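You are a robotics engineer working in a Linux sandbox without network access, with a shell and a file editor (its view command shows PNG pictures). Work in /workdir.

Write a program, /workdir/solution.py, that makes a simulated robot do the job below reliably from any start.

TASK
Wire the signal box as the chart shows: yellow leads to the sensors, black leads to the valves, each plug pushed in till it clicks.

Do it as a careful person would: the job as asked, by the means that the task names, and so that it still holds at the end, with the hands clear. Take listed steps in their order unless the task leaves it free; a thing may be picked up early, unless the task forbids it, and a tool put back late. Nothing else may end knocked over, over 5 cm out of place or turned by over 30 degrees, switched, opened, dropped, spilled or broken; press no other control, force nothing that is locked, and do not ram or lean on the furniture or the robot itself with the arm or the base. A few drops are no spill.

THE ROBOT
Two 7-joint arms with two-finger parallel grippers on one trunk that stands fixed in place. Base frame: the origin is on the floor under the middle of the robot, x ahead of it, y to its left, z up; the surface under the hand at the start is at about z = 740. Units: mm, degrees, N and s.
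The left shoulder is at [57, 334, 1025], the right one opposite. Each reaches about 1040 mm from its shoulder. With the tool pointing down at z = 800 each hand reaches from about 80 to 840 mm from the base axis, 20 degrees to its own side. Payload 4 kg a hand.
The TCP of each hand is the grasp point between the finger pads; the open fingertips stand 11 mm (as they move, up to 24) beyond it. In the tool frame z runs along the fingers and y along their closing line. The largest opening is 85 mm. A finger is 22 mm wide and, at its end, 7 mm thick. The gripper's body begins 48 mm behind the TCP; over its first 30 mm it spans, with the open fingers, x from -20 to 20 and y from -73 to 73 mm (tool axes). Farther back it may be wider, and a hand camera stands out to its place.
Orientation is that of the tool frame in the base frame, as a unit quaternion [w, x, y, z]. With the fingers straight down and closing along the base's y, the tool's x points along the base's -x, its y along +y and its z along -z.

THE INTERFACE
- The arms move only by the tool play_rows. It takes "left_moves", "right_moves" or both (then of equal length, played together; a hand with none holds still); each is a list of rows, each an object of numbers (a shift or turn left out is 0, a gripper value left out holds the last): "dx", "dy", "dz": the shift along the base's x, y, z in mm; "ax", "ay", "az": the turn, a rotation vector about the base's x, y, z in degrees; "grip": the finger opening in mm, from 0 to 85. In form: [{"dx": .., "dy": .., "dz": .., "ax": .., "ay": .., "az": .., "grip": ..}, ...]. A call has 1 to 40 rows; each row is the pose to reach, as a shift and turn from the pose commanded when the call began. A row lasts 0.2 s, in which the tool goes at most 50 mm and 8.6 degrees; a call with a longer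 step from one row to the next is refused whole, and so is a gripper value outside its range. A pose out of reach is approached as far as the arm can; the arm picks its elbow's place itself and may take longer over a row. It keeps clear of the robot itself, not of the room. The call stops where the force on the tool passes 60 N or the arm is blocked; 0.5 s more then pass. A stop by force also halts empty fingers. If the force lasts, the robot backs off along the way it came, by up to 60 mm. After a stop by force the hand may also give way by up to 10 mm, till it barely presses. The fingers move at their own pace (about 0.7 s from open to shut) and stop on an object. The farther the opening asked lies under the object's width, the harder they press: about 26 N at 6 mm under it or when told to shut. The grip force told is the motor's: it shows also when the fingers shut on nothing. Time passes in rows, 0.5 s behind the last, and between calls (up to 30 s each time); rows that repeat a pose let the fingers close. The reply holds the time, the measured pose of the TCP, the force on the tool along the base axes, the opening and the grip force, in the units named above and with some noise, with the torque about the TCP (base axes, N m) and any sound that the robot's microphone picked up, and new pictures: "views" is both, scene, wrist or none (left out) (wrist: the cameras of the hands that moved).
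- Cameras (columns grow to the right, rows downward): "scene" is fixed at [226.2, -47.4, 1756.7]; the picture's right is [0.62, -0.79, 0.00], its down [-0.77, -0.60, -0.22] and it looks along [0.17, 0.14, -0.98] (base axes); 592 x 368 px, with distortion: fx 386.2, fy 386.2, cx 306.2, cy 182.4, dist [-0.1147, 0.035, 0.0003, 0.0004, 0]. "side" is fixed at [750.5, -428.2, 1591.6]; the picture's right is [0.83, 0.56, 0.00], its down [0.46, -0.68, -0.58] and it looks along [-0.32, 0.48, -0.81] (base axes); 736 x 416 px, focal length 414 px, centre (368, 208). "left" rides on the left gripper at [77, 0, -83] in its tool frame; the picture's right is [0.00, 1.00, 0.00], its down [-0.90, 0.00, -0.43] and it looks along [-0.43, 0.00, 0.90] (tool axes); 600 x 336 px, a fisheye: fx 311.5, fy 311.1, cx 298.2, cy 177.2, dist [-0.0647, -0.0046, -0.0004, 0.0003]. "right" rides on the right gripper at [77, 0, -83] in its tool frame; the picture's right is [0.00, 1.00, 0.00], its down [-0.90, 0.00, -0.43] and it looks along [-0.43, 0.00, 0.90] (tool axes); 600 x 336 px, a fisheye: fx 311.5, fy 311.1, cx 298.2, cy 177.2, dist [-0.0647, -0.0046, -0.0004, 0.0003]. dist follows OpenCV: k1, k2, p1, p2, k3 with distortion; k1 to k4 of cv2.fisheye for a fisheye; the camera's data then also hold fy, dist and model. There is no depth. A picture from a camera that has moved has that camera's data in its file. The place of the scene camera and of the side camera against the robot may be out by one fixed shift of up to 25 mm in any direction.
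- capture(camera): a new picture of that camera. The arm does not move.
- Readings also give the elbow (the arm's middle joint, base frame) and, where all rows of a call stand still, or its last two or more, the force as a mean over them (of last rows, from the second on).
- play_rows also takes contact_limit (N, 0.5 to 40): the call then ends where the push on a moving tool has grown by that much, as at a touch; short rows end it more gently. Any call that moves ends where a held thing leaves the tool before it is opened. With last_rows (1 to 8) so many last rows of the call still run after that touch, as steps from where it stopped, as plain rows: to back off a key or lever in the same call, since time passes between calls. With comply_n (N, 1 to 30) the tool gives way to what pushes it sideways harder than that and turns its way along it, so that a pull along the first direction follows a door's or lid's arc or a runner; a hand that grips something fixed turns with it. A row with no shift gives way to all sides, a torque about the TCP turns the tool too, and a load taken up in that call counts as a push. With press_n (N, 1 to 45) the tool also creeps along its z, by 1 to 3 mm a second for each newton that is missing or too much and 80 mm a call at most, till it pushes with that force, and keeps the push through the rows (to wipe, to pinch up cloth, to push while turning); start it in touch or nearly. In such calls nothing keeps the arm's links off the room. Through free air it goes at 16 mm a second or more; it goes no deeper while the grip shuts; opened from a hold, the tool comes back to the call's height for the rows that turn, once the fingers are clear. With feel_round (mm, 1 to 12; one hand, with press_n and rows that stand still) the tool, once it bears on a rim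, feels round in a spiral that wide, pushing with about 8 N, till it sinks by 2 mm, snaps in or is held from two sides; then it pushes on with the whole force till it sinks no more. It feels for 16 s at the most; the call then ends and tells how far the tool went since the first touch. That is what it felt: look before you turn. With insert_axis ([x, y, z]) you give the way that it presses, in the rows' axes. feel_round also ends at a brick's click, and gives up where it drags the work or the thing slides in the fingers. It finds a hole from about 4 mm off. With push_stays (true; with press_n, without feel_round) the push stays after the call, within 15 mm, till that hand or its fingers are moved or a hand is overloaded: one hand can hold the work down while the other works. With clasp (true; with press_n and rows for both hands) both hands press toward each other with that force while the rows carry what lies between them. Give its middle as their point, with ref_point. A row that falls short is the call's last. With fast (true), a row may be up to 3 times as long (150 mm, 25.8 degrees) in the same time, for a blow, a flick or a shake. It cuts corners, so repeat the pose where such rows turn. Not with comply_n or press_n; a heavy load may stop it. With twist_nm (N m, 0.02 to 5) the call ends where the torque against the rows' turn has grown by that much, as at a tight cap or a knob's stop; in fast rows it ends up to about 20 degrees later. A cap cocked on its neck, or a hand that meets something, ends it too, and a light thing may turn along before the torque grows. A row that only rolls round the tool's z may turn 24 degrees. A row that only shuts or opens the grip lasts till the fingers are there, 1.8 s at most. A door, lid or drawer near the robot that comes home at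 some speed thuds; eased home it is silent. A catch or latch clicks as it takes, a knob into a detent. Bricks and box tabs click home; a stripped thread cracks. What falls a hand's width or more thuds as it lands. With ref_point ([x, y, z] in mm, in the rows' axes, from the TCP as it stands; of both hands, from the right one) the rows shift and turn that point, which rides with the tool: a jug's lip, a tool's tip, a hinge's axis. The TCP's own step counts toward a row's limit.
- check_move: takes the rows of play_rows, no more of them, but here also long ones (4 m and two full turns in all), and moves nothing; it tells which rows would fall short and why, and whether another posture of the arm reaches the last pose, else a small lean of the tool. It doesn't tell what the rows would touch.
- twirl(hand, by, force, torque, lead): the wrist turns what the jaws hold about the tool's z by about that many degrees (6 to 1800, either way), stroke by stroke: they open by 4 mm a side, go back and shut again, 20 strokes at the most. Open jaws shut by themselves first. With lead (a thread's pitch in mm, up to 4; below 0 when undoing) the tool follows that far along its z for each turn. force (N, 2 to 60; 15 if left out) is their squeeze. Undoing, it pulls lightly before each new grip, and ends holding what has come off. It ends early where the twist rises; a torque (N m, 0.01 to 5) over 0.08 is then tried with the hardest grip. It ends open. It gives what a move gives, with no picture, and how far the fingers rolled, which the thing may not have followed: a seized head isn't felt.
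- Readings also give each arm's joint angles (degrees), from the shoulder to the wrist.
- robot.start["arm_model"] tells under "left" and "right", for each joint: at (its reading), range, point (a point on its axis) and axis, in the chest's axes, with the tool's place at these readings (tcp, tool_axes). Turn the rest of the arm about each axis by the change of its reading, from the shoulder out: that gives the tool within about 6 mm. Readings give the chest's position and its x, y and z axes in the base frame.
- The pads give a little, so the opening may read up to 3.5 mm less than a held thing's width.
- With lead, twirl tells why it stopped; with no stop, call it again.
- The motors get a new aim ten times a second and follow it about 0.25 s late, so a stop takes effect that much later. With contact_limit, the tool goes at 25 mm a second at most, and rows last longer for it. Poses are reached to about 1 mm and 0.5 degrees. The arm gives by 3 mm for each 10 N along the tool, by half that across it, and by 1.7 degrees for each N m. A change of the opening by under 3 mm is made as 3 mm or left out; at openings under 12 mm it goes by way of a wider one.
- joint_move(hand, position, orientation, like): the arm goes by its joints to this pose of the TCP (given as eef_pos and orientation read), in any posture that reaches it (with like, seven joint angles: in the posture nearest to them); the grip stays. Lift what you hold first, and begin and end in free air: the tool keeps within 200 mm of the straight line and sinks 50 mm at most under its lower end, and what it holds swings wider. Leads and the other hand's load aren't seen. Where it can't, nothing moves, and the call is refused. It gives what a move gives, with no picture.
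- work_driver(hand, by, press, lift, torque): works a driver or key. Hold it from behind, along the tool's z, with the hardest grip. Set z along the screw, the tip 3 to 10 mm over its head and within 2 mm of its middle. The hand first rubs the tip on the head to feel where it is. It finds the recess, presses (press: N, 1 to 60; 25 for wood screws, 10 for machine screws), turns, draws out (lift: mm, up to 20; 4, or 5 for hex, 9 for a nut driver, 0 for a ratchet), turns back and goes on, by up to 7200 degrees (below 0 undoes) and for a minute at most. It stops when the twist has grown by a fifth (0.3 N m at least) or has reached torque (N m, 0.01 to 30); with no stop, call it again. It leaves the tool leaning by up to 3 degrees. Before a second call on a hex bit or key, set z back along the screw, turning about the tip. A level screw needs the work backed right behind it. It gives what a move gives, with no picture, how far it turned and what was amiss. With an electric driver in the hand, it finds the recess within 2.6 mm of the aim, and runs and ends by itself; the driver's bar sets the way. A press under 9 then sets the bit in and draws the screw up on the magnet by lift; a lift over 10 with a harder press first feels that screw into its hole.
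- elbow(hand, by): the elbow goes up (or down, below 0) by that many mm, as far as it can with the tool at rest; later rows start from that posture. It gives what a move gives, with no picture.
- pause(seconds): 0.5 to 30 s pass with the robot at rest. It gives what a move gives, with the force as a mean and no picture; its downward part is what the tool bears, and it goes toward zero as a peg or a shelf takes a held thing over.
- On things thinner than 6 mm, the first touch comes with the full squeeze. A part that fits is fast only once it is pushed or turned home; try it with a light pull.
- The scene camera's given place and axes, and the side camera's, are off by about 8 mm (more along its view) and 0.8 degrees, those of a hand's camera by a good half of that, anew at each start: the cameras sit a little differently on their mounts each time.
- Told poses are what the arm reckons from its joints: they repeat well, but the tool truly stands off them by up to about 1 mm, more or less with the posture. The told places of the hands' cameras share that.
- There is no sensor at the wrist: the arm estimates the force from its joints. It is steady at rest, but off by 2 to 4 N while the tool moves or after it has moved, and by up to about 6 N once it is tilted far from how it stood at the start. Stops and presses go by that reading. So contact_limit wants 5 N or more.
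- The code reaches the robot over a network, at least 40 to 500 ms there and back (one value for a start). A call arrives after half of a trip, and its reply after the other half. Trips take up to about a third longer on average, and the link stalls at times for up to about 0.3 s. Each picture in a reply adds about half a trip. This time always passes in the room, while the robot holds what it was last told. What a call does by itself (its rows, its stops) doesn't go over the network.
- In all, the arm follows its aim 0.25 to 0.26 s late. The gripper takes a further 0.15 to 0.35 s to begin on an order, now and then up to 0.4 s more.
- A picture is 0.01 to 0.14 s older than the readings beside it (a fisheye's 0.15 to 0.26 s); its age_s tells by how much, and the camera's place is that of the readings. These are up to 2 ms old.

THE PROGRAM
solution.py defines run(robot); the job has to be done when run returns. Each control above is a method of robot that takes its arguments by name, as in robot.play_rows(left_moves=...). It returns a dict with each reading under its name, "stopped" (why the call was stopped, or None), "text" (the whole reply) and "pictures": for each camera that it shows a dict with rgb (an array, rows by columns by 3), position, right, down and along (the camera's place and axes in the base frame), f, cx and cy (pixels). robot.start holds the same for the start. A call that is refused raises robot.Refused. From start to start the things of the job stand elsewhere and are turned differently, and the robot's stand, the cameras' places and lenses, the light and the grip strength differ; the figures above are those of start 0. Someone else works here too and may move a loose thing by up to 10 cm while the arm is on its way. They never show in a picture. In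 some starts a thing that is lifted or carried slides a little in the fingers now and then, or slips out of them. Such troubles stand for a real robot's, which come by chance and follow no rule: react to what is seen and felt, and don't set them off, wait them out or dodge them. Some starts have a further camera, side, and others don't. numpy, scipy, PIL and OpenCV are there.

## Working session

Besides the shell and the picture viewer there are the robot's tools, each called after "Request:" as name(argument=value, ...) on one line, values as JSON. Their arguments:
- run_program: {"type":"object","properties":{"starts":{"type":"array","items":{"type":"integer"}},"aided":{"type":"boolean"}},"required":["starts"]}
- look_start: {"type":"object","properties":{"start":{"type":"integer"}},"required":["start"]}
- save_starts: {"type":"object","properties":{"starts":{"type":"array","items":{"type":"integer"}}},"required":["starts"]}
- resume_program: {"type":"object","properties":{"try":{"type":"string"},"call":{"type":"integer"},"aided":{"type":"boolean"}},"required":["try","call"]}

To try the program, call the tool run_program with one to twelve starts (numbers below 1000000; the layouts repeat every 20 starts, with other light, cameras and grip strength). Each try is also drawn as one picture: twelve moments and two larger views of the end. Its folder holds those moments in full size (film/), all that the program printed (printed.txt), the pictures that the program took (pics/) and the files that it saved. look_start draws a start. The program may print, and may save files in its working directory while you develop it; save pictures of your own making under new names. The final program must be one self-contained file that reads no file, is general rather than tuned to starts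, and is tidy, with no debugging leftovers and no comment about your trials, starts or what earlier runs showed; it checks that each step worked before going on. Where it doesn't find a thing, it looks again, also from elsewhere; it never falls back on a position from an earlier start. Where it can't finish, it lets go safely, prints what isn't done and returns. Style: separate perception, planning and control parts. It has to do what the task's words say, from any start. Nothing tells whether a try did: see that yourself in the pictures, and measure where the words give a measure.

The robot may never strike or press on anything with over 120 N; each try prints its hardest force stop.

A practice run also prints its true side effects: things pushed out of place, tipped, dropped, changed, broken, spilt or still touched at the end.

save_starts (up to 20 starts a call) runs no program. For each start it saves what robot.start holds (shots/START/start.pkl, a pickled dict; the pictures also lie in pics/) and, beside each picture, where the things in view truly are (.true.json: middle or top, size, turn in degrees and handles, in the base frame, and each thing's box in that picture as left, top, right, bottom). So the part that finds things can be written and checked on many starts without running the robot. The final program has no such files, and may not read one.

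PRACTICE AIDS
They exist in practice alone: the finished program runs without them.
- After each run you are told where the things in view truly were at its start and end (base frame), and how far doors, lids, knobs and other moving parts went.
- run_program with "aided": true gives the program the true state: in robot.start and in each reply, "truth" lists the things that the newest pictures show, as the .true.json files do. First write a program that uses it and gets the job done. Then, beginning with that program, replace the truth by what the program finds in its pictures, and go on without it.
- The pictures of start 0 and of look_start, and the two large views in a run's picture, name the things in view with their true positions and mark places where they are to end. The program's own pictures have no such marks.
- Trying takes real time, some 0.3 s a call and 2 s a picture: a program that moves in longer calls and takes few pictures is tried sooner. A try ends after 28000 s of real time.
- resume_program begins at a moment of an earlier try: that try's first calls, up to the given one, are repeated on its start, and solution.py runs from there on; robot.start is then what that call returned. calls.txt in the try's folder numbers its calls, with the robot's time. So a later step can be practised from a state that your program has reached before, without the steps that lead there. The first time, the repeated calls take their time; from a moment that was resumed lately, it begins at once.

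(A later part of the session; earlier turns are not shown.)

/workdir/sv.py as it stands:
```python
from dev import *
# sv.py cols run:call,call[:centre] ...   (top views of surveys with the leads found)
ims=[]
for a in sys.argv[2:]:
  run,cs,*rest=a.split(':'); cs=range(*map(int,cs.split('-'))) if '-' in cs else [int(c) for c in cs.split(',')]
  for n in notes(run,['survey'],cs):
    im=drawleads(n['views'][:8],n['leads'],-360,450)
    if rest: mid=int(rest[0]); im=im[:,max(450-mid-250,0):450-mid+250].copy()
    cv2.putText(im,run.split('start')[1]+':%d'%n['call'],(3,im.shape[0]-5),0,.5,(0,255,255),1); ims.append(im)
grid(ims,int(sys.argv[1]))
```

Request:
run_program(starts=[22,24,25,26,27,28,30,31,32,33,34,35], aided=true)

```text
start 22: the program ran to its end; ended at 1192 s after 427 calls; force stops 0; side effects: none; picture: runs/015_start22/film.png
truly, at the start (base frame, mm): yellow lead middle [455.0, 306.0, 743.0]; yellow plug middle [581.0, 298.0, 746.0], turned -105.0 degrees; yellow plug middle [568.0, 250.0, 746.0], turned -105.0 degrees; yellow lead middle [454.0, 133.0, 743.0]; yellow plug middle [571.0, 178.0, 746.0], turned -80.0 degrees; yellow plug middle [580.0, 129.0, 746.0], turned -80.0 degrees; yellow lead middle [515.0, -9.0, 743.0]; yellow plug middle [604.0, 80.0, 746.0], turned -56.0 degrees; yellow plug middle [632.0, 39.0, 746.0], turned -56.0 degrees; yellow lead middle [452.0, -132.0, 743.0]; yellow plug middle [536.0, -53.0, 746.0], turned -66.0 degrees; yellow plug middle [582.0, -90.0, 746.0], turned -67.0 degrees; black lead middle [440.0, -176.0, 745.0]; black plug middle [565.0, -154.0, 746.0], turned -85.0 degrees; black plug middle [562.0, -195.0, 746.0], turned -90.0 degrees; black lead middle [521.0,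 -244.0, 743.0]
truly, at the end (base frame, mm): yellow lead middle [560.0, 143.0, 770.0]; yellow plug middle [667.0, 270.0, 782.0], turned -90.0 degrees; yellow plug middle [667.0, 20.0, 782.0], turned -91.0 degrees; yellow lead middle [566.0, 79.0, 769.0]; yellow plug middle [667.0, 220.0, 782.0], turned -89.0 degrees; yellow plug middle [667.0, -60.0, 782.0], turned -91.0 degrees; yellow lead middle [550.0, 130.0, 764.0]; yellow plug middle [667.0, 170.0, 782.0], turned -90.0 degrees; yellow plug middle [667.0, 60.0, 782.0], turned -91.0 degrees; yellow lead middle [547.0, 54.0, 768.0]; yellow plug middle [667.0, 120.0, 782.0], turned -90.0 degrees; yellow plug middle [667.0, -20.0, 782.0], turned -90.0 degrees; black lead middle [547.0, -244.0, 763.0]; black plug middle [666.0, -180.0, 781.0], turned -90.0 degrees; black plug middle [666.0, -310.0, 782.0], turned -91.0 degrees; black lead middle [546.0, -198.0, 762.0]
All leads are wired as the chart shows.
time 1192.3 snaps 14 blocked 1 pops 0 troubles 1

start 24: the program ran to its end; ended at 1180 s after 453 calls; force stops 0; side effects: none; picture: runs/015_start24/film.png
truly, at the start (base frame, mm): yellow lead middle [539.0, 344.0, 743.0]; yellow plug middle [659.0, 303.0, 746.0], turned -120.0 degrees; yellow plug middle [633.0, 260.0, 746.0], turned -120.0 degrees; yellow lead middle [521.0, 91.0, 744.0]; yellow plug middle [611.0, 179.0, 746.0], turned -58.0 degrees; yellow plug middle [636.0, 141.0, 747.0], turned -59.0 degrees; yellow lead middle [561.0, 109.0, 746.0]; yellow plug middle [677.0, 101.0, 747.0], turned 97.0 degrees; yellow plug middle [675.0, 56.0, 746.0], turned 60.0 degrees; yellow lead middle [547.0, -77.0, 743.0]; yellow plug middle [658.0, -15.0, 746.0], turned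 -72.0 degrees; yellow plug middle [673.0, -63.0, 746.0], turned -72.0 degrees; black lead middle [551.0, -202.0, 744.0]; black plug middle [643.0, -106.0, 746.0], turned -54.0 degrees; black plug middle [661.0, -156.0, 746.0], turned -51.0 degrees; black lead middle [474.0, -305.0, 744.0]
truly, at the end (base frame, mm): yellow lead middle [610.0, 144.0, 766.0]; yellow plug middle [717.0, 270.0, 782.0], turned -90.0 degrees; yellow plug middle [717.0, 20.0, 782.0], turned -90.0 degrees; yellow lead middle [597.0, 118.0, 758.0]; yellow plug middle [716.0, 170.0, 782.0], turned -90.0 degrees; yellow plug middle [716.0, 59.0, 781.0], turned -87.0 degrees; yellow lead middle [598.0, 53.0, 764.0]; yellow plug middle [717.0, 120.0, 781.0], turned -91.0 degrees; yellow plug middle [716.0, -20.0, 781.0], turned -90.0 degrees; yellow lead middle [616.0, 79.0, 769.0]; yellow plug middle [716.0, 220.0, 782.0], turned -89.0 degrees; yellow plug middle [717.0, -60.0, 782.0], turned -90.0 degrees; black lead middle [597.0, -234.0, 763.0]; black plug middle [716.0, -180.0, 782.0], turned -90.0 degrees; black plug middle [716.0, -309.0, 782.0], turned -92.0 degrees; black lead middle [598.0, -214.0, 765.0]
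All leads are wired as the chart shows.
time 1179.8 snaps 15 blocked 1 pops 1 troubles 1

start 25: the program ran to its end; ended at 1033 s after 382 calls; force stops 0; side effects: none; picture: runs/015_start25/film.png
truly, at the start (base frame, mm): yellow lead middle [410.0, 342.0, 743.0]; yellow plug middle [513.0, 416.0, 746.0], turned -64.0 degrees; yellow plug middle [532.0, 370.0, 746.0], turned -71.0 degrees; yellow lead middle [417.0, 266.0, 744.0]; yellow plug middle [539.0, 297.0, 746.0], turned -84.0 degrees; yellow plug middle [542.0, 247.0, 746.0], turned -88.0 degrees; yellow lead middle [344.0, 198.0, 743.0]; yellow plug middle [470.0, 216.0, 746.0], turned -93.0 degrees; yellow plug middle [467.0, 166.0, 746.0], turned -93.0 degrees; yellow lead middle [416.0, 119.0, 744.0]; yellow plug middle [542.0, 152.0, 746.0], turned -85.0 degrees; yellow plug middle [536.0, 105.0, 747.0], turned -84.0 degrees; black lead middle [419.0, 56.0, 744.0]; black plug middle [540.0, 65.0, 746.0], turned -100.0 degrees; black plug middle [542.0, 14.0, 746.0], turned -96.0 degrees; black lead middle [375.0, -40.0, 743.0]
truly, at the end (base frame, mm): yellow lead middle [466.0, 229.0, 767.0]; yellow plug middle [566.0, 370.0, 781.0], turned -90.0 degrees; yellow plug middle [567.0, 90.0, 782.0], turned -90.0 degrees; yellow lead middle [447.0, 263.0, 757.0]; yellow plug middle [566.0, 320.0, 781.0], turned -90.0 degrees; yellow plug middle [567.0, 210.0, 782.0], turned -90.0 degrees; yellow lead middle [461.0, 298.0, 764.0]; yellow plug middle [567.0, 420.0, 782.0], turned -89.0 degrees; yellow plug middle [567.0, 170.0, 782.0], turned -89.0 degrees; yellow lead middle [460.0, 157.0, 762.0]; yellow plug middle [565.0, 269.0, 782.0], turned -86.0 degrees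; yellow plug middle [567.0, 130.0, 782.0], turned -89.0 degrees; black lead middle [470.0, 9.0, 765.0]; black plug middle [567.0, 10.0, 782.0], turned -91.0 degrees; black plug middle [567.0, -100.0, 782.0], turned -91.0 degrees; black lead middle [447.0, -95.0, 761.0]
All leads are wired as the chart shows.
time 1033.1 snaps 14 blocked 2 pops 0 troubles 1

start 26: the program ran to its end; ended at 1179 s after 375 calls; force stops 0; side effects: none; picture: runs/015_start26/film.png
truly, at the start (base frame, mm): yellow lead middle [537.0, 437.0, 743.0]; yellow plug middle [659.0, 403.0, 746.0], turned -117.0 degrees; yellow plug middle [636.0, 358.0, 746.0], turned -117.0 degrees; yellow lead middle [478.0, 212.0, 743.0]; yellow plug middle [598.0, 251.0, 746.0], turned -83.0 degrees; yellow plug middle [604.0, 201.0, 746.0], turned -83.0 degrees; yellow lead middle [563.0, 131.0, 743.0]; yellow plug middle [677.0, 183.0, 746.0], turned -76.0 degrees; yellow plug middle [689.0, 135.0, 746.0], turned -77.0 degrees; yellow lead middle [512.0, 47.0, 743.0]; yellow plug middle [633.0, 91.0, 746.0], turned -81.0 degrees; yellow plug middle [636.0, 41.0, 746.0], turned -81.0 degrees; black lead middle [475.0, -42.0, 745.0]; black plug middle [594.0, -16.0, 746.0], turned 106.0 degrees; black plug middle [585.0, -97.0, 747.0], turned 59.0 degrees; black lead middle [479.0, -124.0, 743.0]
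truly, at the end (base frame, mm): yellow lead middle [611.0, 244.0, 764.0]; yellow plug middle [717.0, 370.0, 781.0], turned -90.0 degrees; yellow plug middle [717.0, 120.0, 782.0], turned -90.0 degrees; yellow lead middle [618.0, 181.0, 765.0]; yellow plug middle [717.0, 320.0, 782.0], turned -89.0 degrees; yellow plug middle [717.0, 40.0, 782.0], turned -90.0 degrees; yellow lead middle [597.0, 215.0, 759.0]; yellow plug middle [717.0, 270.0, 782.0], turned -90.0 degrees; yellow plug middle [716.0, 160.0, 782.0], turned -90.0 degrees; yellow lead middle [597.0, 152.0, 763.0]; yellow plug middle [717.0, 220.0, 782.0], turned -90.0 degrees; yellow plug middle [717.0, 80.0, 782.0], turned -90.0 degrees; black lead middle [610.0, -121.0, 766.0]; black plug middle [717.0, -80.0, 782.0], turned 90.0 degrees; black plug middle [716.0, -210.0, 782.0], turned 89.0 degrees; black lead middle [596.0, -96.0, 761.0]
All leads are wired as the chart shows.
time 1179.1 snaps 14 blocked 1 pops 0 troubles 1

start 27: the program ran to its end; ended at 1693 s after 621 calls; force stops 0; side effects: none; picture: runs/015_start27/film.png
truly, at the start (base frame, mm): yellow lead middle [515.0, 282.0, 743.0]; yellow plug middle [640.0, 300.0, 746.0], turned -93.0 degrees; yellow plug middle [637.0, 250.0, 746.0], turned -93.0 degrees; yellow lead middle [405.0, 91.0, 744.0]; yellow plug middle [529.0, 97.0, 746.0], turned -99.0 degrees; yellow plug middle [527.0, 64.0, 746.0], turned -94.0 degrees; yellow lead middle [476.0, 63.0, 743.0]; yellow plug middle [608.0, 57.0, 746.0], turned -105.0 degrees; yellow plug middle [584.0, 11.0, 746.0], turned -95.0 degrees; yellow lead middle [512.0, -56.0, 743.0]; yellow plug middle [637.0, -37.0, 746.0], turned -93.0 degrees;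 yellow plug middle [634.0, -87.0, 746.0], turned -93.0 degrees; black lead middle [422.0, -124.0, 743.0]; black plug middle [548.0, -115.0, 746.0], turned -98.0 degrees; black plug middle [541.0, -165.0, 746.0], turned -98.0 degrees; black lead middle [455.0, -263.0, 745.0]
truly, at the end (base frame, mm): yellow lead middle [561.0, 140.0, 781.0]; yellow plug middle [667.0, 270.0, 782.0], turned -90.0 degrees; yellow plug middle [667.0, 20.0, 782.0], turned -91.0 degrees; yellow lead middle [569.0, 121.0, 763.0]; yellow plug middle [667.0, 170.0, 782.0], turned -90.0 degrees; yellow plug middle [667.0, 60.0, 782.0], turned -92.0 degrees; yellow lead middle [569.0, 71.0, 772.0]; yellow plug middle [666.0, 220.0, 781.0], turned -86.0 degrees; yellow plug middle [667.0, -60.0, 782.0], turned -90.0 degrees; yellow lead middle [548.0, 50.0, 761.0]; yellow plug middle [665.0, 121.0, 781.0], turned -92.0 degrees; yellow plug middle [666.0, -19.0, 782.0], turned -92.0 degrees; black lead middle [546.0, -196.0, 762.0]; black plug middle [666.0, -140.0, 782.0], turned -90.0 degrees; black plug middle [667.0, -250.0, 782.0], turned -90.0 degrees; black lead middle [558.0, -242.0, 764.0]
solution.py:1005: RuntimeWarning: invalid value encountered in scalar subtract
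  cost, opening, way = choose_descent(reach, rail, clutter, down, openings, total - known)
All leads are wired as the chart shows.
time 1693.0 snaps 14 blocked 4 pops 0 troubles 3

start 28: the program ran to its end; ended at 1038 s after 375 calls; force stops 0; side effects: none; picture: runs/015_start28/film.png
truly, at the start (base frame, mm): yellow lead middle [566.0, 298.0, 743.0]; yellow plug middle [688.0, 264.0, 746.0], turned -117.0 degrees; yellow plug middle [666.0, 220.0, 746.0], turned -117.0 degrees; yellow lead middle [438.0, 67.0, 743.0]; yellow plug middle [558.0, 102.0, 747.0], turned -80.0 degrees; yellow plug middle [565.0, 41.0, 746.0], turned -95.0 degrees; yellow lead middle [576.0, 113.0, 743.0]; yellow plug middle [700.0, 138.0, 746.0], turned -86.0 degrees; yellow plug middle [701.0, 99.0, 746.0], turned -84.0 degrees; yellow lead middle [545.0, -4.0, 743.0]; yellow plug middle [671.0, 0.0, 746.0], turned -100.0 degrees; yellow plug middle [663.0, -49.0, 746.0], turned -100.0 degrees; black lead middle [561.0, -163.0, 744.0]; black plug middle [673.0, -104.0, 746.0], turned -75.0 degrees; black plug middle [687.0, -153.0, 746.0], turned -74.0 degrees; black lead middle [480.0, -199.0, 746.0]
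truly, at the end (base frame, mm): yellow lead middle [611.0, 147.0, 768.0]; yellow plug middle [717.0, 270.0, 782.0], turned -90.0 degrees; yellow plug middle [717.0, 20.0, 782.0], turned -90.0 degrees; yellow lead middle [618.0, 75.0, 769.0]; yellow plug middle [717.0, 219.0, 782.0], turned -88.0 degrees; yellow plug middle [716.0, -60.0, 782.0], turned -89.0 degrees; yellow lead middle [596.0, 115.0, 760.0]; yellow plug middle [717.0, 170.0, 782.0], turned -90.0 degrees; yellow plug middle [717.0, 60.0, 782.0], turned -90.0 degrees; yellow lead middle [598.0, 53.0, 761.0]; yellow plug middle [717.0, 120.0, 782.0], turned -90.0 degrees; yellow plug middle [717.0, -20.0, 782.0], turned -90.0 degrees; black lead middle [596.0, -195.0, 761.0]; black plug middle [717.0, -140.0, 782.0], turned -90.0 degrees; black plug middle [717.0, -250.0, 782.0], turned -91.0 degrees; black lead middle [607.0, -258.0, 766.0]
All leads are wired as the chart shows.
time 1037.5 snaps 14 blocked 3 pops 0 troubles 0

start 30: the program ran to its end; ended at 1198 s after 445 calls; force stops 0; side effects: none; picture: runs/015_start30/film.png
truly, at the start (base frame, mm): yellow lead middle [487.0, 209.0, 743.0]; yellow plug middle [588.0, 284.0, 746.0], turned -62.0 degrees; yellow plug middle [609.0, 240.0, 746.0], turned -70.0 degrees; yellow lead middle [411.0, 121.0, 743.0]; yellow plug middle [533.0, 143.0, 746.0], turned -90.0 degrees; yellow plug middle [537.0, 91.0, 746.0], turned -96.0 degrees; yellow lead middle [518.0, 101.0, 744.0]; yellow plug middle [642.0, 104.0, 746.0], turned -96.0 degrees; yellow plug middle [639.0, 68.0, 746.0], turned -97.0 degrees; yellow lead middle [459.0, -59.0, 743.0]; yellow plug middle [581.0, -24.0, 746.0], turned -85.0 degrees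; yellow plug middle [585.0, -74.0, 746.0], turned -85.0 degrees; black lead middle [433.0, -126.0, 743.0]; black plug middle [559.0, -118.0, 746.0], turned -98.0 degrees; black plug middle [553.0, -168.0, 746.0], turned -98.0 degrees; black lead middle [500.0, -222.0, 743.0]
truly, at the end (base frame, mm): yellow lead middle [547.0, 125.0, 765.0]; yellow plug middle [667.0, 170.0, 782.0], turned -90.0 degrees; yellow plug middle [667.0, 60.0, 782.0], turned -90.0 degrees; yellow lead middle [562.0, 132.0, 767.0]; yellow plug middle [667.0, 270.0, 782.0], turned -89.0 degrees; yellow plug middle [667.0, 20.0, 782.0], turned -89.0 degrees; yellow lead middle [559.0, 57.0, 767.0]; yellow plug middle [667.0, 120.0, 782.0], turned -89.0 degrees; yellow plug middle [667.0, -20.0, 782.0], turned -91.0 degrees; yellow lead middle [566.0, 80.0, 775.0]; yellow plug middle [667.0, 220.0, 782.0], turned -90.0 degrees; yellow plug middle [667.0, -60.0, 782.0], turned -90.0 degrees; black lead middle [565.0, -236.0, 766.0]; black plug middle [667.0, -100.0, 782.0], turned -89.0 degrees; black plug middle [667.0, -370.0, 782.0], turned -90.0 degrees; black lead middle [547.0, -191.0, 760.0]
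All leads are wired as the chart shows.
time 1197.9 snaps 14 blocked 3 pops 0 troubles 2

start 31: the program ran to its end; ended at 1074 s after 398 calls; force stops 0; side effects: none; picture: runs/015_start31/film.png
truly, at the start (base frame, mm): yellow lead middle [397.0, 406.0, 743.0]; yellow plug middle [521.0, 380.0, 746.0], turned -113.0 degrees; yellow plug middle [501.0, 334.0, 746.0], turned -117.0 degrees; yellow lead middle [463.0, 303.0, 743.0]; yellow plug middle [581.0, 257.0, 746.0], turned -123.0 degrees; yellow plug middle [554.0, 215.0, 746.0], turned -123.0 degrees; yellow lead middle [474.0, 132.0, 743.0]; yellow plug middle [599.0, 149.0, 746.0], turned -94.0 degrees; yellow plug middle [596.0, 99.0, 746.0], turned -94.0 degrees; yellow lead middle [436.0, 26.0, 743.0]; yellow plug middle [561.0, 47.0, 746.0], turned -92.0 degrees; yellow plug middle [560.0, -3.0, 746.0], turned -92.0 degrees; black lead middle [436.0, -89.0, 743.0]; black plug middle [555.0, -52.0, 746.0], turned -81.0 degrees; black plug middle [563.0, -102.0, 746.0], turned -82.0 degrees; black lead middle [378.0, -225.0, 745.0]
truly, at the end (base frame, mm): yellow lead middle [511.0, 246.0, 763.0]; yellow plug middle [617.0, 370.0, 782.0], turned -90.0 degrees; yellow plug middle [617.0, 120.0, 782.0], turned -90.0 degrees; yellow lead middle [502.0, 169.0, 761.0]; yellow plug middle [617.0, 220.0, 782.0], turned -90.0 degrees; yellow plug middle [617.0, 80.0, 782.0], turned -90.0 degrees; yellow lead middle [528.0, 183.0, 765.0]; yellow plug middle [617.0, 320.0, 782.0], turned -90.0 degrees; yellow plug middle [617.0, 40.0, 782.0], turned -91.0 degrees; yellow lead middle [497.0, 200.0, 763.0]; yellow plug middle [617.0, 270.0, 782.0], turned -90.0 degrees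; yellow plug middle [617.0, 160.0, 782.0], turned -90.0 degrees; black lead middle [497.0, -143.0, 764.0]; black plug middle [617.0, -80.0, 782.0], turned -90.0 degrees; black plug middle [617.0, -210.0, 782.0], turned -90.0 degrees; black lead middle [496.0, -96.0, 762.0]
All leads are wired as the chart shows.
time 1073.8 snaps 14 blocked 2 pops 0 troubles 0

start 32: the program ran to its end; ended at 1098 s after 376 calls; force stops 0; side effects: none; picture: runs/015_start32/film.png
truly, at the start (base frame, mm): yellow lead middle [406.0, 306.0, 743.0]; yellow plug middle [524.0, 351.0, 746.0], turned -80.0 degrees; yellow plug middle [532.0, 302.0, 746.0], turned -80.0 degrees; yellow lead middle [317.0, 125.0, 744.0]; yellow plug middle [442.0, 147.0, 746.0], turned -90.0 degrees; yellow plug middle [441.0, 98.0, 746.0], turned -91.0 degrees; yellow lead middle [407.0, 151.0, 743.0]; yellow plug middle [533.0, 165.0, 746.0], turned -95.0 degrees; yellow plug middle [529.0, 115.0, 746.0], turned -95.0 degrees; yellow lead middle [389.0, 60.0, 743.0]; yellow plug middle [514.0, 82.0, 746.0], turned -91.0 degrees; yellow plug middle [513.0, 32.0, 746.0], turned -91.0 degrees; black lead middle [339.0, -174.0, 745.0]; black plug middle [438.0, -93.0, 747.0], turned -58.0 degrees; black plug middle [459.0, -137.0, 747.0], turned -62.0 degrees; black lead middle [415.0, -174.0, 744.0]
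truly, at the end (base frame, mm): yellow lead middle [460.0, 199.0, 768.0]; yellow plug middle [567.0, 320.0, 782.0], turned -90.0 degrees; yellow plug middle [567.0, 70.0, 782.0], turned -90.0 degrees; yellow lead middle [466.0, 130.0, 767.0]; yellow plug middle [567.0, 270.0, 782.0], turned -89.0 degrees; yellow plug middle [567.0, -10.0, 782.0], turned -91.0 degrees; yellow lead middle [451.0, 118.0, 762.0]; yellow plug middle [567.0, 170.0, 782.0], turned -90.0 degrees; yellow plug middle [567.0, 30.0, 782.0], turned -89.0 degrees; yellow lead middle [448.0, 152.0, 761.0]; yellow plug middle [567.0, 220.0, 782.0], turned -90.0 degrees; yellow plug middle [567.0, 110.0, 782.0], turned -90.0 degrees; black lead middle [465.0, -185.0, 765.0]; black plug middle [567.0, -50.0, 782.0], turned -90.0 degrees; black plug middle [567.0, -320.0, 782.0], turned -91.0 degrees; black lead middle [446.0, -143.0, 762.0]
All leads are wired as the chart shows.
time 1097.5 snaps 14 blocked 2 pops 0 troubles 0

start 33: the program ran to its end; ended at 1280 s after 448 calls; force stops 0; side effects: none; picture: runs/015_start33/film.png
truly, at the start (base frame, mm): yellow lead middle [525.0, 488.0, 743.0]; yellow plug middle [647.0, 453.0, 746.0], turned -117.0 degrees; yellow plug middle [624.0, 408.0, 746.0], turned -117.0 degrees; yellow lead middle [455.0, 238.0, 743.0]; yellow plug middle [550.0, 321.0, 746.0], turned -60.0 degrees; yellow plug middle [575.0, 278.0, 746.0], turned -60.0 degrees; yellow lead middle [498.0, 156.0, 743.0]; yellow plug middle [606.0, 222.0, 746.0], turned -70.0 degrees; yellow plug middle [623.0, 175.0, 746.0], turned -70.0 degrees; yellow lead middle [470.0, 36.0, 745.0]; yellow plug middle [561.0, 124.0, 746.0], turned -58.0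 degrees; yellow plug middle [588.0, 80.0, 747.0], turned -55.0 degrees; black lead middle [492.0, 23.0, 744.0]; black plug middle [618.0, 7.0, 746.0], turned -104.0 degrees; black plug middle [603.0, -34.0, 746.0], turned -106.0 degrees; black lead middle [456.0, -107.0, 744.0]
truly, at the end (base frame, mm): yellow lead middle [561.0, 294.0, 766.0]; yellow plug middle [667.0, 420.0, 782.0], turned -90.0 degrees; yellow plug middle [667.0, 170.0, 782.0], turned -90.0 degrees; yellow lead middle [547.0, 268.0, 759.0]; yellow plug middle [667.0, 320.0, 782.0], turned -90.0 degrees; yellow plug middle [667.0, 210.0, 782.0], turned -90.0 degrees; yellow lead middle [566.0, 227.0, 766.0]; yellow plug middle [666.0, 370.0, 781.0], turned -90.0 degrees; yellow plug middle [667.0, 90.0, 782.0], turned -90.0 degrees; yellow lead middle [549.0, 184.0, 761.0]; yellow plug middle [667.0, 269.0, 782.0], turned -88.0 degrees; yellow plug middle [667.0, 130.0, 781.0], turned -89.0 degrees; black lead middle [551.0, -19.0, 760.0]; black plug middle [666.0, 10.0, 781.0], turned -90.0 degrees; black plug middle [666.0, -100.0, 782.0], turned -91.0 degrees; black lead middle [591.0, -53.0, 782.0]
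All leads are wired as the chart shows.
time 1279.5 snaps 14 blocked 4 pops 0 troubles 2

start 34: the program ran to its end; ended at 960 s after 356 calls; force stops 0; side effects: none; picture: runs/015_start34/film.png
truly, at the start (base frame, mm): yellow lead middle [480.0, 212.0, 746.0]; yellow plug middle [584.0, 272.0, 746.0], turned -76.0 degrees; yellow plug middle [609.0, 233.0, 747.0], turned -73.0 degrees; yellow lead middle [512.0, 188.0, 744.0]; yellow plug middle [636.0, 155.0, 746.0], turned -111.0 degrees; yellow plug middle [609.0, 110.0, 746.0], turned -118.0 degrees; yellow lead middle [571.0, 70.0, 743.0]; yellow plug middle [698.0, 71.0, 746.0], turned -101.0 degrees; yellow plug middle [688.0, 22.0, 746.0], turned -101.0 degrees; yellow lead middle [521.0, -82.0, 743.0]; yellow plug middle [644.0, -47.0, 746.0], turned -84.0 degrees; yellow plug middle [645.0, -97.0, 746.0], turned -88.0 degrees; black lead middle [542.0, -159.0, 743.0]; black plug middle [663.0, -137.0, 746.0], turned -89.0 degrees; black plug middle [668.0, -187.0, 746.0], turned -93.0 degrees; black lead middle [485.0, -309.0, 743.0]
truly, at the end (base frame, mm): yellow lead middle [613.0, 137.0, 770.0]; yellow plug middle [717.0, 270.0, 782.0], turned -90.0 degrees; yellow plug middle [717.0, 20.0, 782.0], turned -90.0 degrees; yellow lead middle [620.0, 80.0, 767.0]; yellow plug middle [717.0, 220.0, 782.0], turned -89.0 degrees; yellow plug middle [717.0, -60.0, 782.0], turned -90.0 degrees; yellow lead middle [597.0, 122.0, 758.0]; yellow plug middle [717.0, 170.0, 782.0], turned -90.0 degrees; yellow plug middle [717.0, 60.0, 781.0], turned -90.0 degrees; yellow lead middle [597.0, 54.0, 764.0]; yellow plug middle [717.0, 120.0, 782.0], turned -90.0 degrees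; yellow plug middle [717.0, -20.0, 781.0], turned -90.0 degrees; black lead middle [597.0, -247.0, 764.0]; black plug middle [716.0, -180.0, 782.0], turned -90.0 degrees; black plug middle [717.0, -310.0, 782.0], turned -90.0 degrees; black lead middle [596.0, -196.0, 760.0]
solution.py:1005: RuntimeWarning: invalid value encountered in scalar subtract
  cost, opening, way = choose_descent(reach, rail, clutter, down, openings, total - known)
All leads are wired as the chart shows.
time 960.1 snaps 14 blocked 2 pops 0 troubles 1

start 35: the program ran to its end; ended at 1136 s after 396 calls; force stops 0; side effects: none; picture: runs/015_start35/film.png
truly, at the start (base frame, mm): yellow lead middle [521.0, 392.0, 743.0]; yellow plug middle [641.0, 351.0, 746.0], turned -120.0 degrees; yellow plug middle [616.0, 308.0, 746.0], turned -120.0 degrees; yellow lead middle [572.0, 184.0, 743.0]; yellow plug middle [685.0, 241.0, 746.0], turned -74.0 degrees; yellow plug middle [698.0, 193.0, 746.0], turned -74.0 degrees; yellow lead middle [509.0, 85.0, 743.0]; yellow plug middle [620.0, 123.0, 746.0], turned -90.0 degrees; yellow plug middle [643.0, 72.0, 746.0], turned -88.0 degrees; yellow lead middle [507.0, 81.0, 746.0]; yellow plug middle [622.0, 20.0, 747.0], turned -126.0 degrees; yellow plug middle [584.0, -16.0, 746.0], turned -127.0 degrees; black lead middle [563.0, -81.0, 743.0]; black plug middle [690.0, -84.0, 746.0], turned -103.0 degrees; black plug middle [678.0, -132.0, 746.0], turned -103.0 degrees; black lead middle [476.0, -198.0, 743.0]
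truly, at the end (base frame, mm): yellow lead middle [614.0, 185.0, 771.0]; yellow plug middle [716.0, 320.0, 782.0], turned -90.0 degrees; yellow plug middle [717.0, 70.0, 782.0], turned -90.0 degrees; yellow lead middle [599.0, 109.0, 765.0]; yellow plug middle [717.0, 170.0, 782.0], turned -90.0 degrees; yellow plug middle [716.0, 30.0, 781.0], turned -89.0 degrees; yellow lead middle [600.0, 145.0, 760.0]; yellow plug middle [717.0, 220.0, 782.0], turned -89.0 degrees; yellow plug middle [717.0, 110.0, 782.0], turned -90.0 degrees; yellow lead middle [617.0, 136.0, 766.0]; yellow plug middle [717.0, 270.0, 782.0], turned -90.0 degrees; yellow plug middle [717.0, -10.0, 782.0], turned -91.0 degrees; black lead middle [596.0, -145.0, 762.0]; black plug middle [717.0, -90.0, 782.0], turned -90.0 degrees; black plug middle [717.0, -200.0, 782.0], turned -90.0 degrees; black lead middle [597.0, -190.0, 761.0]
All leads are wired as the chart shows.
time 1136.1 snaps 14 blocked 2 pops 0 troubles 0
```

```bash
cd /workdir; ls runs/015_start22 runs/015_start22/film | head -40; cat runs/015_start22/printed.txt | head; for s in 22 24 25 26 27 28 30 31 32 33 34 35; do echo "== $s"; grep -E "TROUBLE|BLOCKED|TUG|HEARD|AFTER|AGAIN|stopped|STRAIGHT|combed" runs/015_start$s/log.txt | cut -c1-110; done
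```

```text
runs/015_start22:
calls.pkl
calls.txt
film
film.png
log.txt
notes.pkl
pics
printed.txt
solution.py

runs/015_start22/film:
00_0s.png
01_37s.png
02_73s.png
03_127s.png
04_202s.png
05_290s.png
06_404s.png
07_562s.png
08_777s.png
09_911s.png
10_1067s.png
11_1192s.png
All leads are wired as the chart shows.
time 1192.3 snaps 14 blocked 1 pops 0 troubles 1
== 22
 43 STRAIGHTEN left [48.8 66.1 58.4 44.1 124.2 -80.5 -12.1]
158 TROUBLE the right hand does not get where it is sent
162 AFTER FAILURE yellow [-20.0 96.0] -5.97 to 4
168 TUG left 1.08 0.24 [-34.4 3.2] [-57.4 101.5] to [-87.1 105.7]
348 BLOCKED there is no room for the fingers
353 TUG right 4.81 3.38 [-35.4 0.4] [-70.1 -102.4] to [-118.4 -159.8]
== 24
159 BLOCKED there is no room for the fingers
164 TUG right 13.68 1.98 [-141.3 -15.7] [-273.7 -227.1] to [-297.4 -208.7]
185 combed [0.2 -0.6 -0.2] [-1.7 1.2 0.8]
187 HEARD pop
260 combed [-0.2 -0.8 -0.7] [-0.2 1.6 0.0]
299 stopped stopped in row 21 (left hand): the force on the tool changed by as much as was asked; the commande
299 combed [-7.9 -3.7 -2.0] [-3.9 -1.9 1.0]
365 TROUBLE the left hand does not get where it is sent
398 stopped stopped in row 10 (left hand): the force on the tool changed by as much as was asked; the commande
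398 combed [-10.6 2.0 -0.1] [-1.3 0.4 0.6]
== 25
182 combed [-0.3 -0.4 -0.1] [1.2 -0.4 1.4]
204 combed [-1.3 0.9 -0.4] [-2.5 -2.5 1.2]
223 BLOCKED there is no room for the fingers
229 TUG left 5.60 4.53 [-118.6 72.5] [-160.9 -14.8] to [-235.1 -4.2]
331 BLOCKED there is no room for the fingers
336 TUG left 1.53 0.72 [-50.0 0.5] [-67.7 293.2] to [-82.7 245.5]
344 STRAIGHTEN left [40.0 44.2 66.5 105.1 133.9 -62.8 -21.9]
352 AFTER FAILURE yellow [-63.0 291.0] 66.00 to 1
358 TROUBLE the plug cannot be pulled anywhere
== 26
 95 TROUBLE the plug is not where it was seen
 99 AFTER FAILURE yellow [-16.0 103.0] -0.04 to 4
105 TUG left 1.45 0.37 [-35.4 0.1] [-52.1 103.8] to [-82.0 105.2]
252 BLOCKED no hand can bring the plug to its socket from there
257 TUG right 10.55 4.50 [-161.2 51.3] [-189.0 -242.1] to [-254.7 -278.1]
340 combed [-0.3 0.6 0.1] [-0.4 0.5 -0.5]
== 27
156 TROUBLE the left hand does not get where it is sent
399 TROUBLE the left hand does not get where it is sent
399 STRAIGHTEN left [47.7 57.2 69.5 87.2 129.6 -63.4 -19.9]
429 BLOCKED there is no room for the fingers
434 TUG left 10.57 3.30 [-173.9 14.3] [-246.3 165.2] to [-280.6 231.9]
470 BLOCKED there is no room for the fingers
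475 TUG left 9.92 4.50 [-132.6 -1.2] [-149.5 119.1] to [-193.3 94.9]
489 BLOCKED there is no room for the fingers
494 TUG left 16.22 3.10 [-154.7 -5.1] [-173.9 109.2] to [-199.9 94.1]
504 AFTER FAILURE yellow [-15.0 147.0] 24.04 to 1
510 TUG left 14.29 2.15 [-144.2 11.8] [-149.9 101.2] to [-179.8 99.4]
529 stopped stopped in row 16 (left hand): the force on the tool changed by as much as was asked; the commande
529 combed [-5.6 -3.4 -0.3] [-0.6 -0.6 -0.2]
576 TROUBLE the left hand does not get where it is sent
584 BLOCKED there is no room for the fingers
589 TUG left 12.92 6.68 [-67.3 -44.4] [-140.0 116.2] to [-136.4 85.9]
== 28
139 BLOCKED there is no room for the fingers
144 TUG right 10.35 5.72 [-177.7 -5.1] [-185.8 -88.2] to [-233.4 -73.0]
163 stopped stopped in row 12 (right hand): the force on the tool changed by as much as was asked; the command
163 combed [-5.4 0.9 0.1] [-2.2 0.6 0.0]
199 BLOCKED there is no room for the fingers
204 TUG right 4.76 0.68 [-61.9 1.0] [-90.4 -214.0] to [-119.2 -205.6]
338 BLOCKED there is no room for the fingers
343 TUG left 7.66 4.95 [-83.8 0.7] [-95.3 249.2] to [-202.0 275.8]
== 30
 65 STRAIGHTEN left [49.0 67.6 60.5 42.5 116.1 -80.2 -12.6]
 66 TROUBLE the robot refuses a move: it found no way there; nothing moved
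282 TROUBLE the left hand does not get where it is sent
287 BLOCKED no hand can bring the plug to its socket from there
292 TUG left 4.13 0.38 [-38.8 -14.9] [-33.0 170.4] to [-87.7 221.7]
326 BLOCKED there is no room for the fingers
331 TUG left 4.36 2.90 [-35.3 -0.2] [-65.2 299.3] to [-94.7 259.0]
339 STRAIGHTEN left [46.9 55.5 67.2 83.1 128.1 -75.5 -22.4]
367 BLOCKED there is no room for the fingers
372 TUG left 4.64 2.58 [-133.2 6.0] [-147.6 262.6] to [-253.8 234.2]
== 31
 56 combed [-0.5 -0.1 -0.3] [-0.2 1.2 0.2]
211 combed [0.3 0.3 -0.3] [-2.7 1.6 -1.9]
253 combed [-0.3 0.1 0.4] [-1.4 -1.2 0.2]
270 BLOCKED there is no room for the fingers
275 TUG right 1.56 0.75 [-59.3 2.4] [-74.1 -110.6] to [-117.6 -135.4]
329 BLOCKED there is no room for the fingers
334 TUG right 0.66 0.23 [-35.5 -0.5] [-48.2 -120.0] to [-75.2 -132.9]
344 AFTER FAILURE black [-41.0 -121.0] 23.99 to 10
350 TUG right 0.66 0.23 [-35.5 0.3] [-73.6 -136.0] to [-100.7 -148.9]
360 AFTER FAILURE black [-65.0 -134.0] 23.99 to 10
366 TUG right 1.02 0.23 [-34.9 0.4] [-99.3 -147.7] to [-129.0 -144.1]
== 32
273 BLOCKED there is no room for the fingers
278 TUG left 6.47 4.10 [-65.2 -1.7] [-81.6 57.0] to [-140.1 150.2]
322 combed [-0.3 0.4 -0.1] [-3.0 0.4 1.1]
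339 BLOCKED there is no room for the fingers
344 TUG left 6.96 4.30 [-118.2 7.1] [-144.4 215.6] to [-254.3 210.8]
== 33
  0 STRAIGHTEN left [26.6 35.4 66.9 76.7 -32.3 88.0 -143.1]
159 TROUBLE the plug is not where it was seen
161 AFTER FAILURE black [-129.0 -228.0] -35.89 to 9
167 TUG right 4.87 1.88 [-134.2 7.0] [-230.8 -142.5] to [-267.5 -38.8]
206 BLOCKED no hand can bring the plug to its socket from there
211 TUG left 3.02 0.73 [-65.2 -5.0] [-48.0 -24.7] to [-97.1 -15.6]
225 BLOCKED there is no room for the fingers
230 TUG left 14.83 2.43 [-154.8 -42.2] [-177.8 -24.6] to [-205.5 -36.2]
249 combed [0.3 -0.0 -0.6] [-2.1 -1.2 1.2]
293 BLOCKED there is no room for the fingers
298 TUG left 9.63 5.81 [-68.1 -0.0] [-118.4 118.2] to [-139.9 46.4]
317 combed [-0.4 0.4 0.2] [-1.9 -1.8 -0.5]
351 BLOCKED no hand can bring the plug to its socket from there
356 TUG left 5.72 4.20 [-112.5 6.1] [-114.6 254.1] to [-144.2 249.1]
379 combed [-0.3 -0.3 0.4] [-5.7 -0.9 3.5]
401 combed [0.1 0.4 0.4] [-1.5 1.9 2.1]
405 TROUBLE the fingers do not shut on the right thing
== 34
 87 STRAIGHTEN left [40.5 67.8 52.3 35.9 123.0 -78.1 -12.6]
 88 TROUBLE the robot refuses a move: it found no way there; nothing moved
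201 combed [0.1 0.1 -0.8] [-1.6 1.2 0.4]
259 BLOCKED there is no room for the fingers
264 TUG right 3.27 1.48 [-68.5 -1.9] [-85.4 -108.2] to [-142.4 -157.0]
318 BLOCKED there is no room for the fingers
323 TUG right 2.06 0.63 [-61.0 1.3] [-68.3 -113.8] to [-101.9 -150.8]
== 35
209 BLOCKED no hand can bring the plug to its socket from there
214 TUG right 6.36 1.78 [86.4 -11.4] [-147.2 -102.9] to [-257.2 -105.9]
307 BLOCKED no hand can bring the plug to its socket from there
313 TUG right 4.63 2.05 [30.5 0.0] [-89.7 -3.7] to [-63.3 -17.9]
323 AFTER FAILURE yellow [-86.0 3.0] -41.95 to 1
329 TUG right 2.83 1.65 [-53.4 1.3] [-122.6 42.3] to [-148.0 58.3]
339 AFTER FAILURE yellow [-107.0 22.0] -41.95 to 1
345 TUG left 1.16 0.23 [-35.3 0.4] [-135.0 47.4] to [-161.3 61.9]
```

View /workdir/runs/015_start33/film.png

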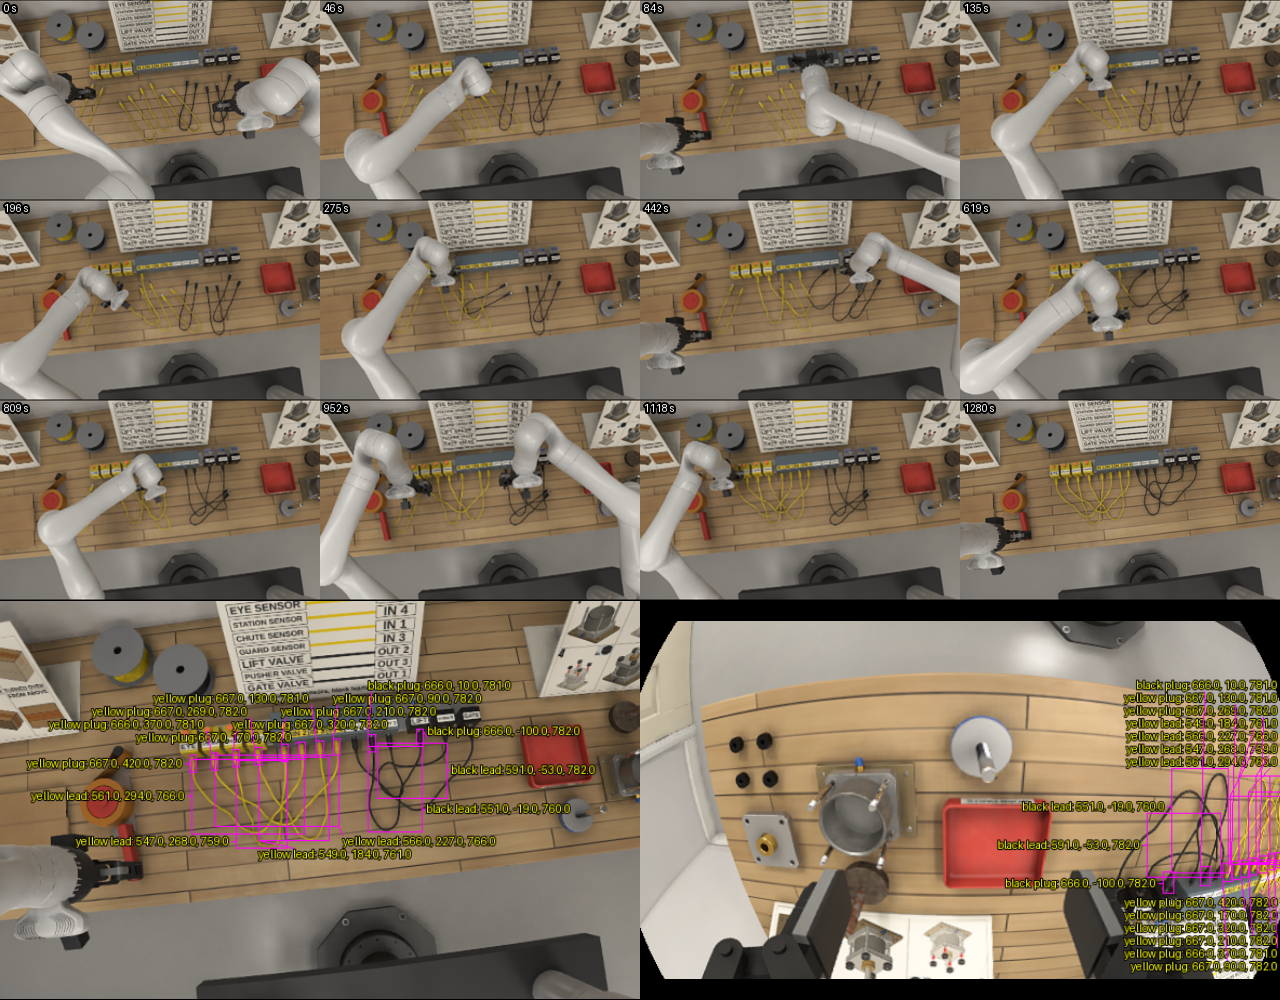

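```bash
cd /workdir && grep -E "STEP|SEATED|survey|TUG|TROUBLE|BLOCKED" runs/015_start33/log.txt | sed -n 1,60p | cut -c1-100; python sv.py 3 015_start33:100-300:-120
```

```text
 27 survey 8 [] [8.3, 7.4, 7.9, 7.8, 7.7, 11.8, 7.4]
 28 STEP yellow [-108.0 186.0] 30.11 to 4 left 0.00
 45 SEATED 4
 49 survey 8 [] [7.7, 8.1, 7.4, 7.6, 11.7, 8.2, 8.1]
 50 STEP yellow [-94.0 254.0] 48.11 to 2 left 0.00
 67 SEATED 2
 71 survey 8 [] [8.0, 7.7, 7.8, 7.8, 11.5, 7.8]
 72 STEP yellow [-122.0 32.0] 30.11 to 3 left 0.00
 89 SEATED 3
 93 survey 8 [] [9.1, 7.6, 9.8, 7.6, 8.1, 11.2]
 94 STEP yellow [-16.0 6.0] -5.89 to 6 left 1.76
111 SEATED 6
115 survey 8 [] [7.8, 10.3, 8.2, 7.9, 11.7]
116 STEP black [-103.0 -171.0] 0.11 to 10 right 0.65
133 SEATED 10
135 survey 4 [] [10.6, 7.5, 7.0, 11.8, 7.3]
136 STEP black [-121.0 -76.0] -65.89 to 11 right 0.13
153 SEATED 11
155 survey 4 [] [7.8, 7.6, 9.5, 7.4, 7.6]
156 STEP black [-129.0 -228.0] -35.89 to 9 right 0.88
159 TROUBLE the plug is not where it was seen
161 survey 4 [] [7.4, 7.7, 11.6, 7.4, 7.2]
167 TUG right 4.87 1.88 [-134.2 7.0] [-230.8 -142.5] to [-267.5 -38.8]
178 survey 4 [] [7.5, 7.4, 11.7, 10.3, 7.7]
179 STEP black [-174.0 -159.0] -53.89 to 12 right 0.00
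201 SEATED 12
205 survey 8 [] [7.1, 7.3, 12.4, 8.7]
206 STEP black [-11.0 -78.0] -59.89 to 9 left 40.00
206 BLOCKED no hand can bring the plug to its socket from there
211 TUG left 3.02 0.73 [-65.2 -5.0] [-48.0 -24.7] to [-97.1 -15.6]
221 survey 4 [] [7.3, 7.4, 10.7, 7.9]
222 STEP black [-27.0 39.0] 6.11 to 9 left 0.77
225 BLOCKED there is no room for the fingers
230 TUG left 14.83 2.43 [-154.8 -42.2] [-177.8 -24.6] to [-205.5 -36.2]
240 survey 4 [] [7.8, 7.0, 7.4, 8.1]
241 STEP black [-73.0 60.0] 30.11 to 9 left 0.77
267 SEATED 9
269 survey 4 [] [7.7, 7.5, 9.0]
270 STEP yellow [-54.0 92.0] 18.11 to 7 left 0.17
287 SEATED 7
289 survey 4 [] [7.1, 7.5, 8.6]
290 STEP yellow [-57.0 151.0] 30.11 to 1 left 0.00
293 BLOCKED there is no room for the fingers
298 TUG left 9.63 5.81 [-68.1 -0.0] [-118.4 118.2] to [-139.9 46.4]
308 survey 4 [] [8.7, 7.7, 8.8]
309 STEP yellow [-82.0 123.0] 30.11 to 1 left 0.00
328 SEATED 1
330 survey 4 [] [7.8, 7.9]
331 STEP yellow [-59.0 320.0] -23.89 to 5 left 0.00
348 SEATED 5
350 survey 4 [] [6.9, 8.5]
351 STEP yellow [-25.0 327.0] 42.11 to 0 left 40.00
351 BLOCKED no hand can bring the plug to its socket from there
356 TUG left 5.72 4.20 [-112.5 6.1] [-114.6 254.1] to [-144.2 249.1]
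370 survey 12 ['black'] [6.6]
371 STEP yellow [-49.0 312.0] 36.11 to 0 left 0.00
390 SEATED 0
392 survey 4 [] [8.3]
393 STEP black [-125.0 -254.0] -59.89 to 8 right 1.40
405 TROUBLE the fingers do not shut on the right thing
```

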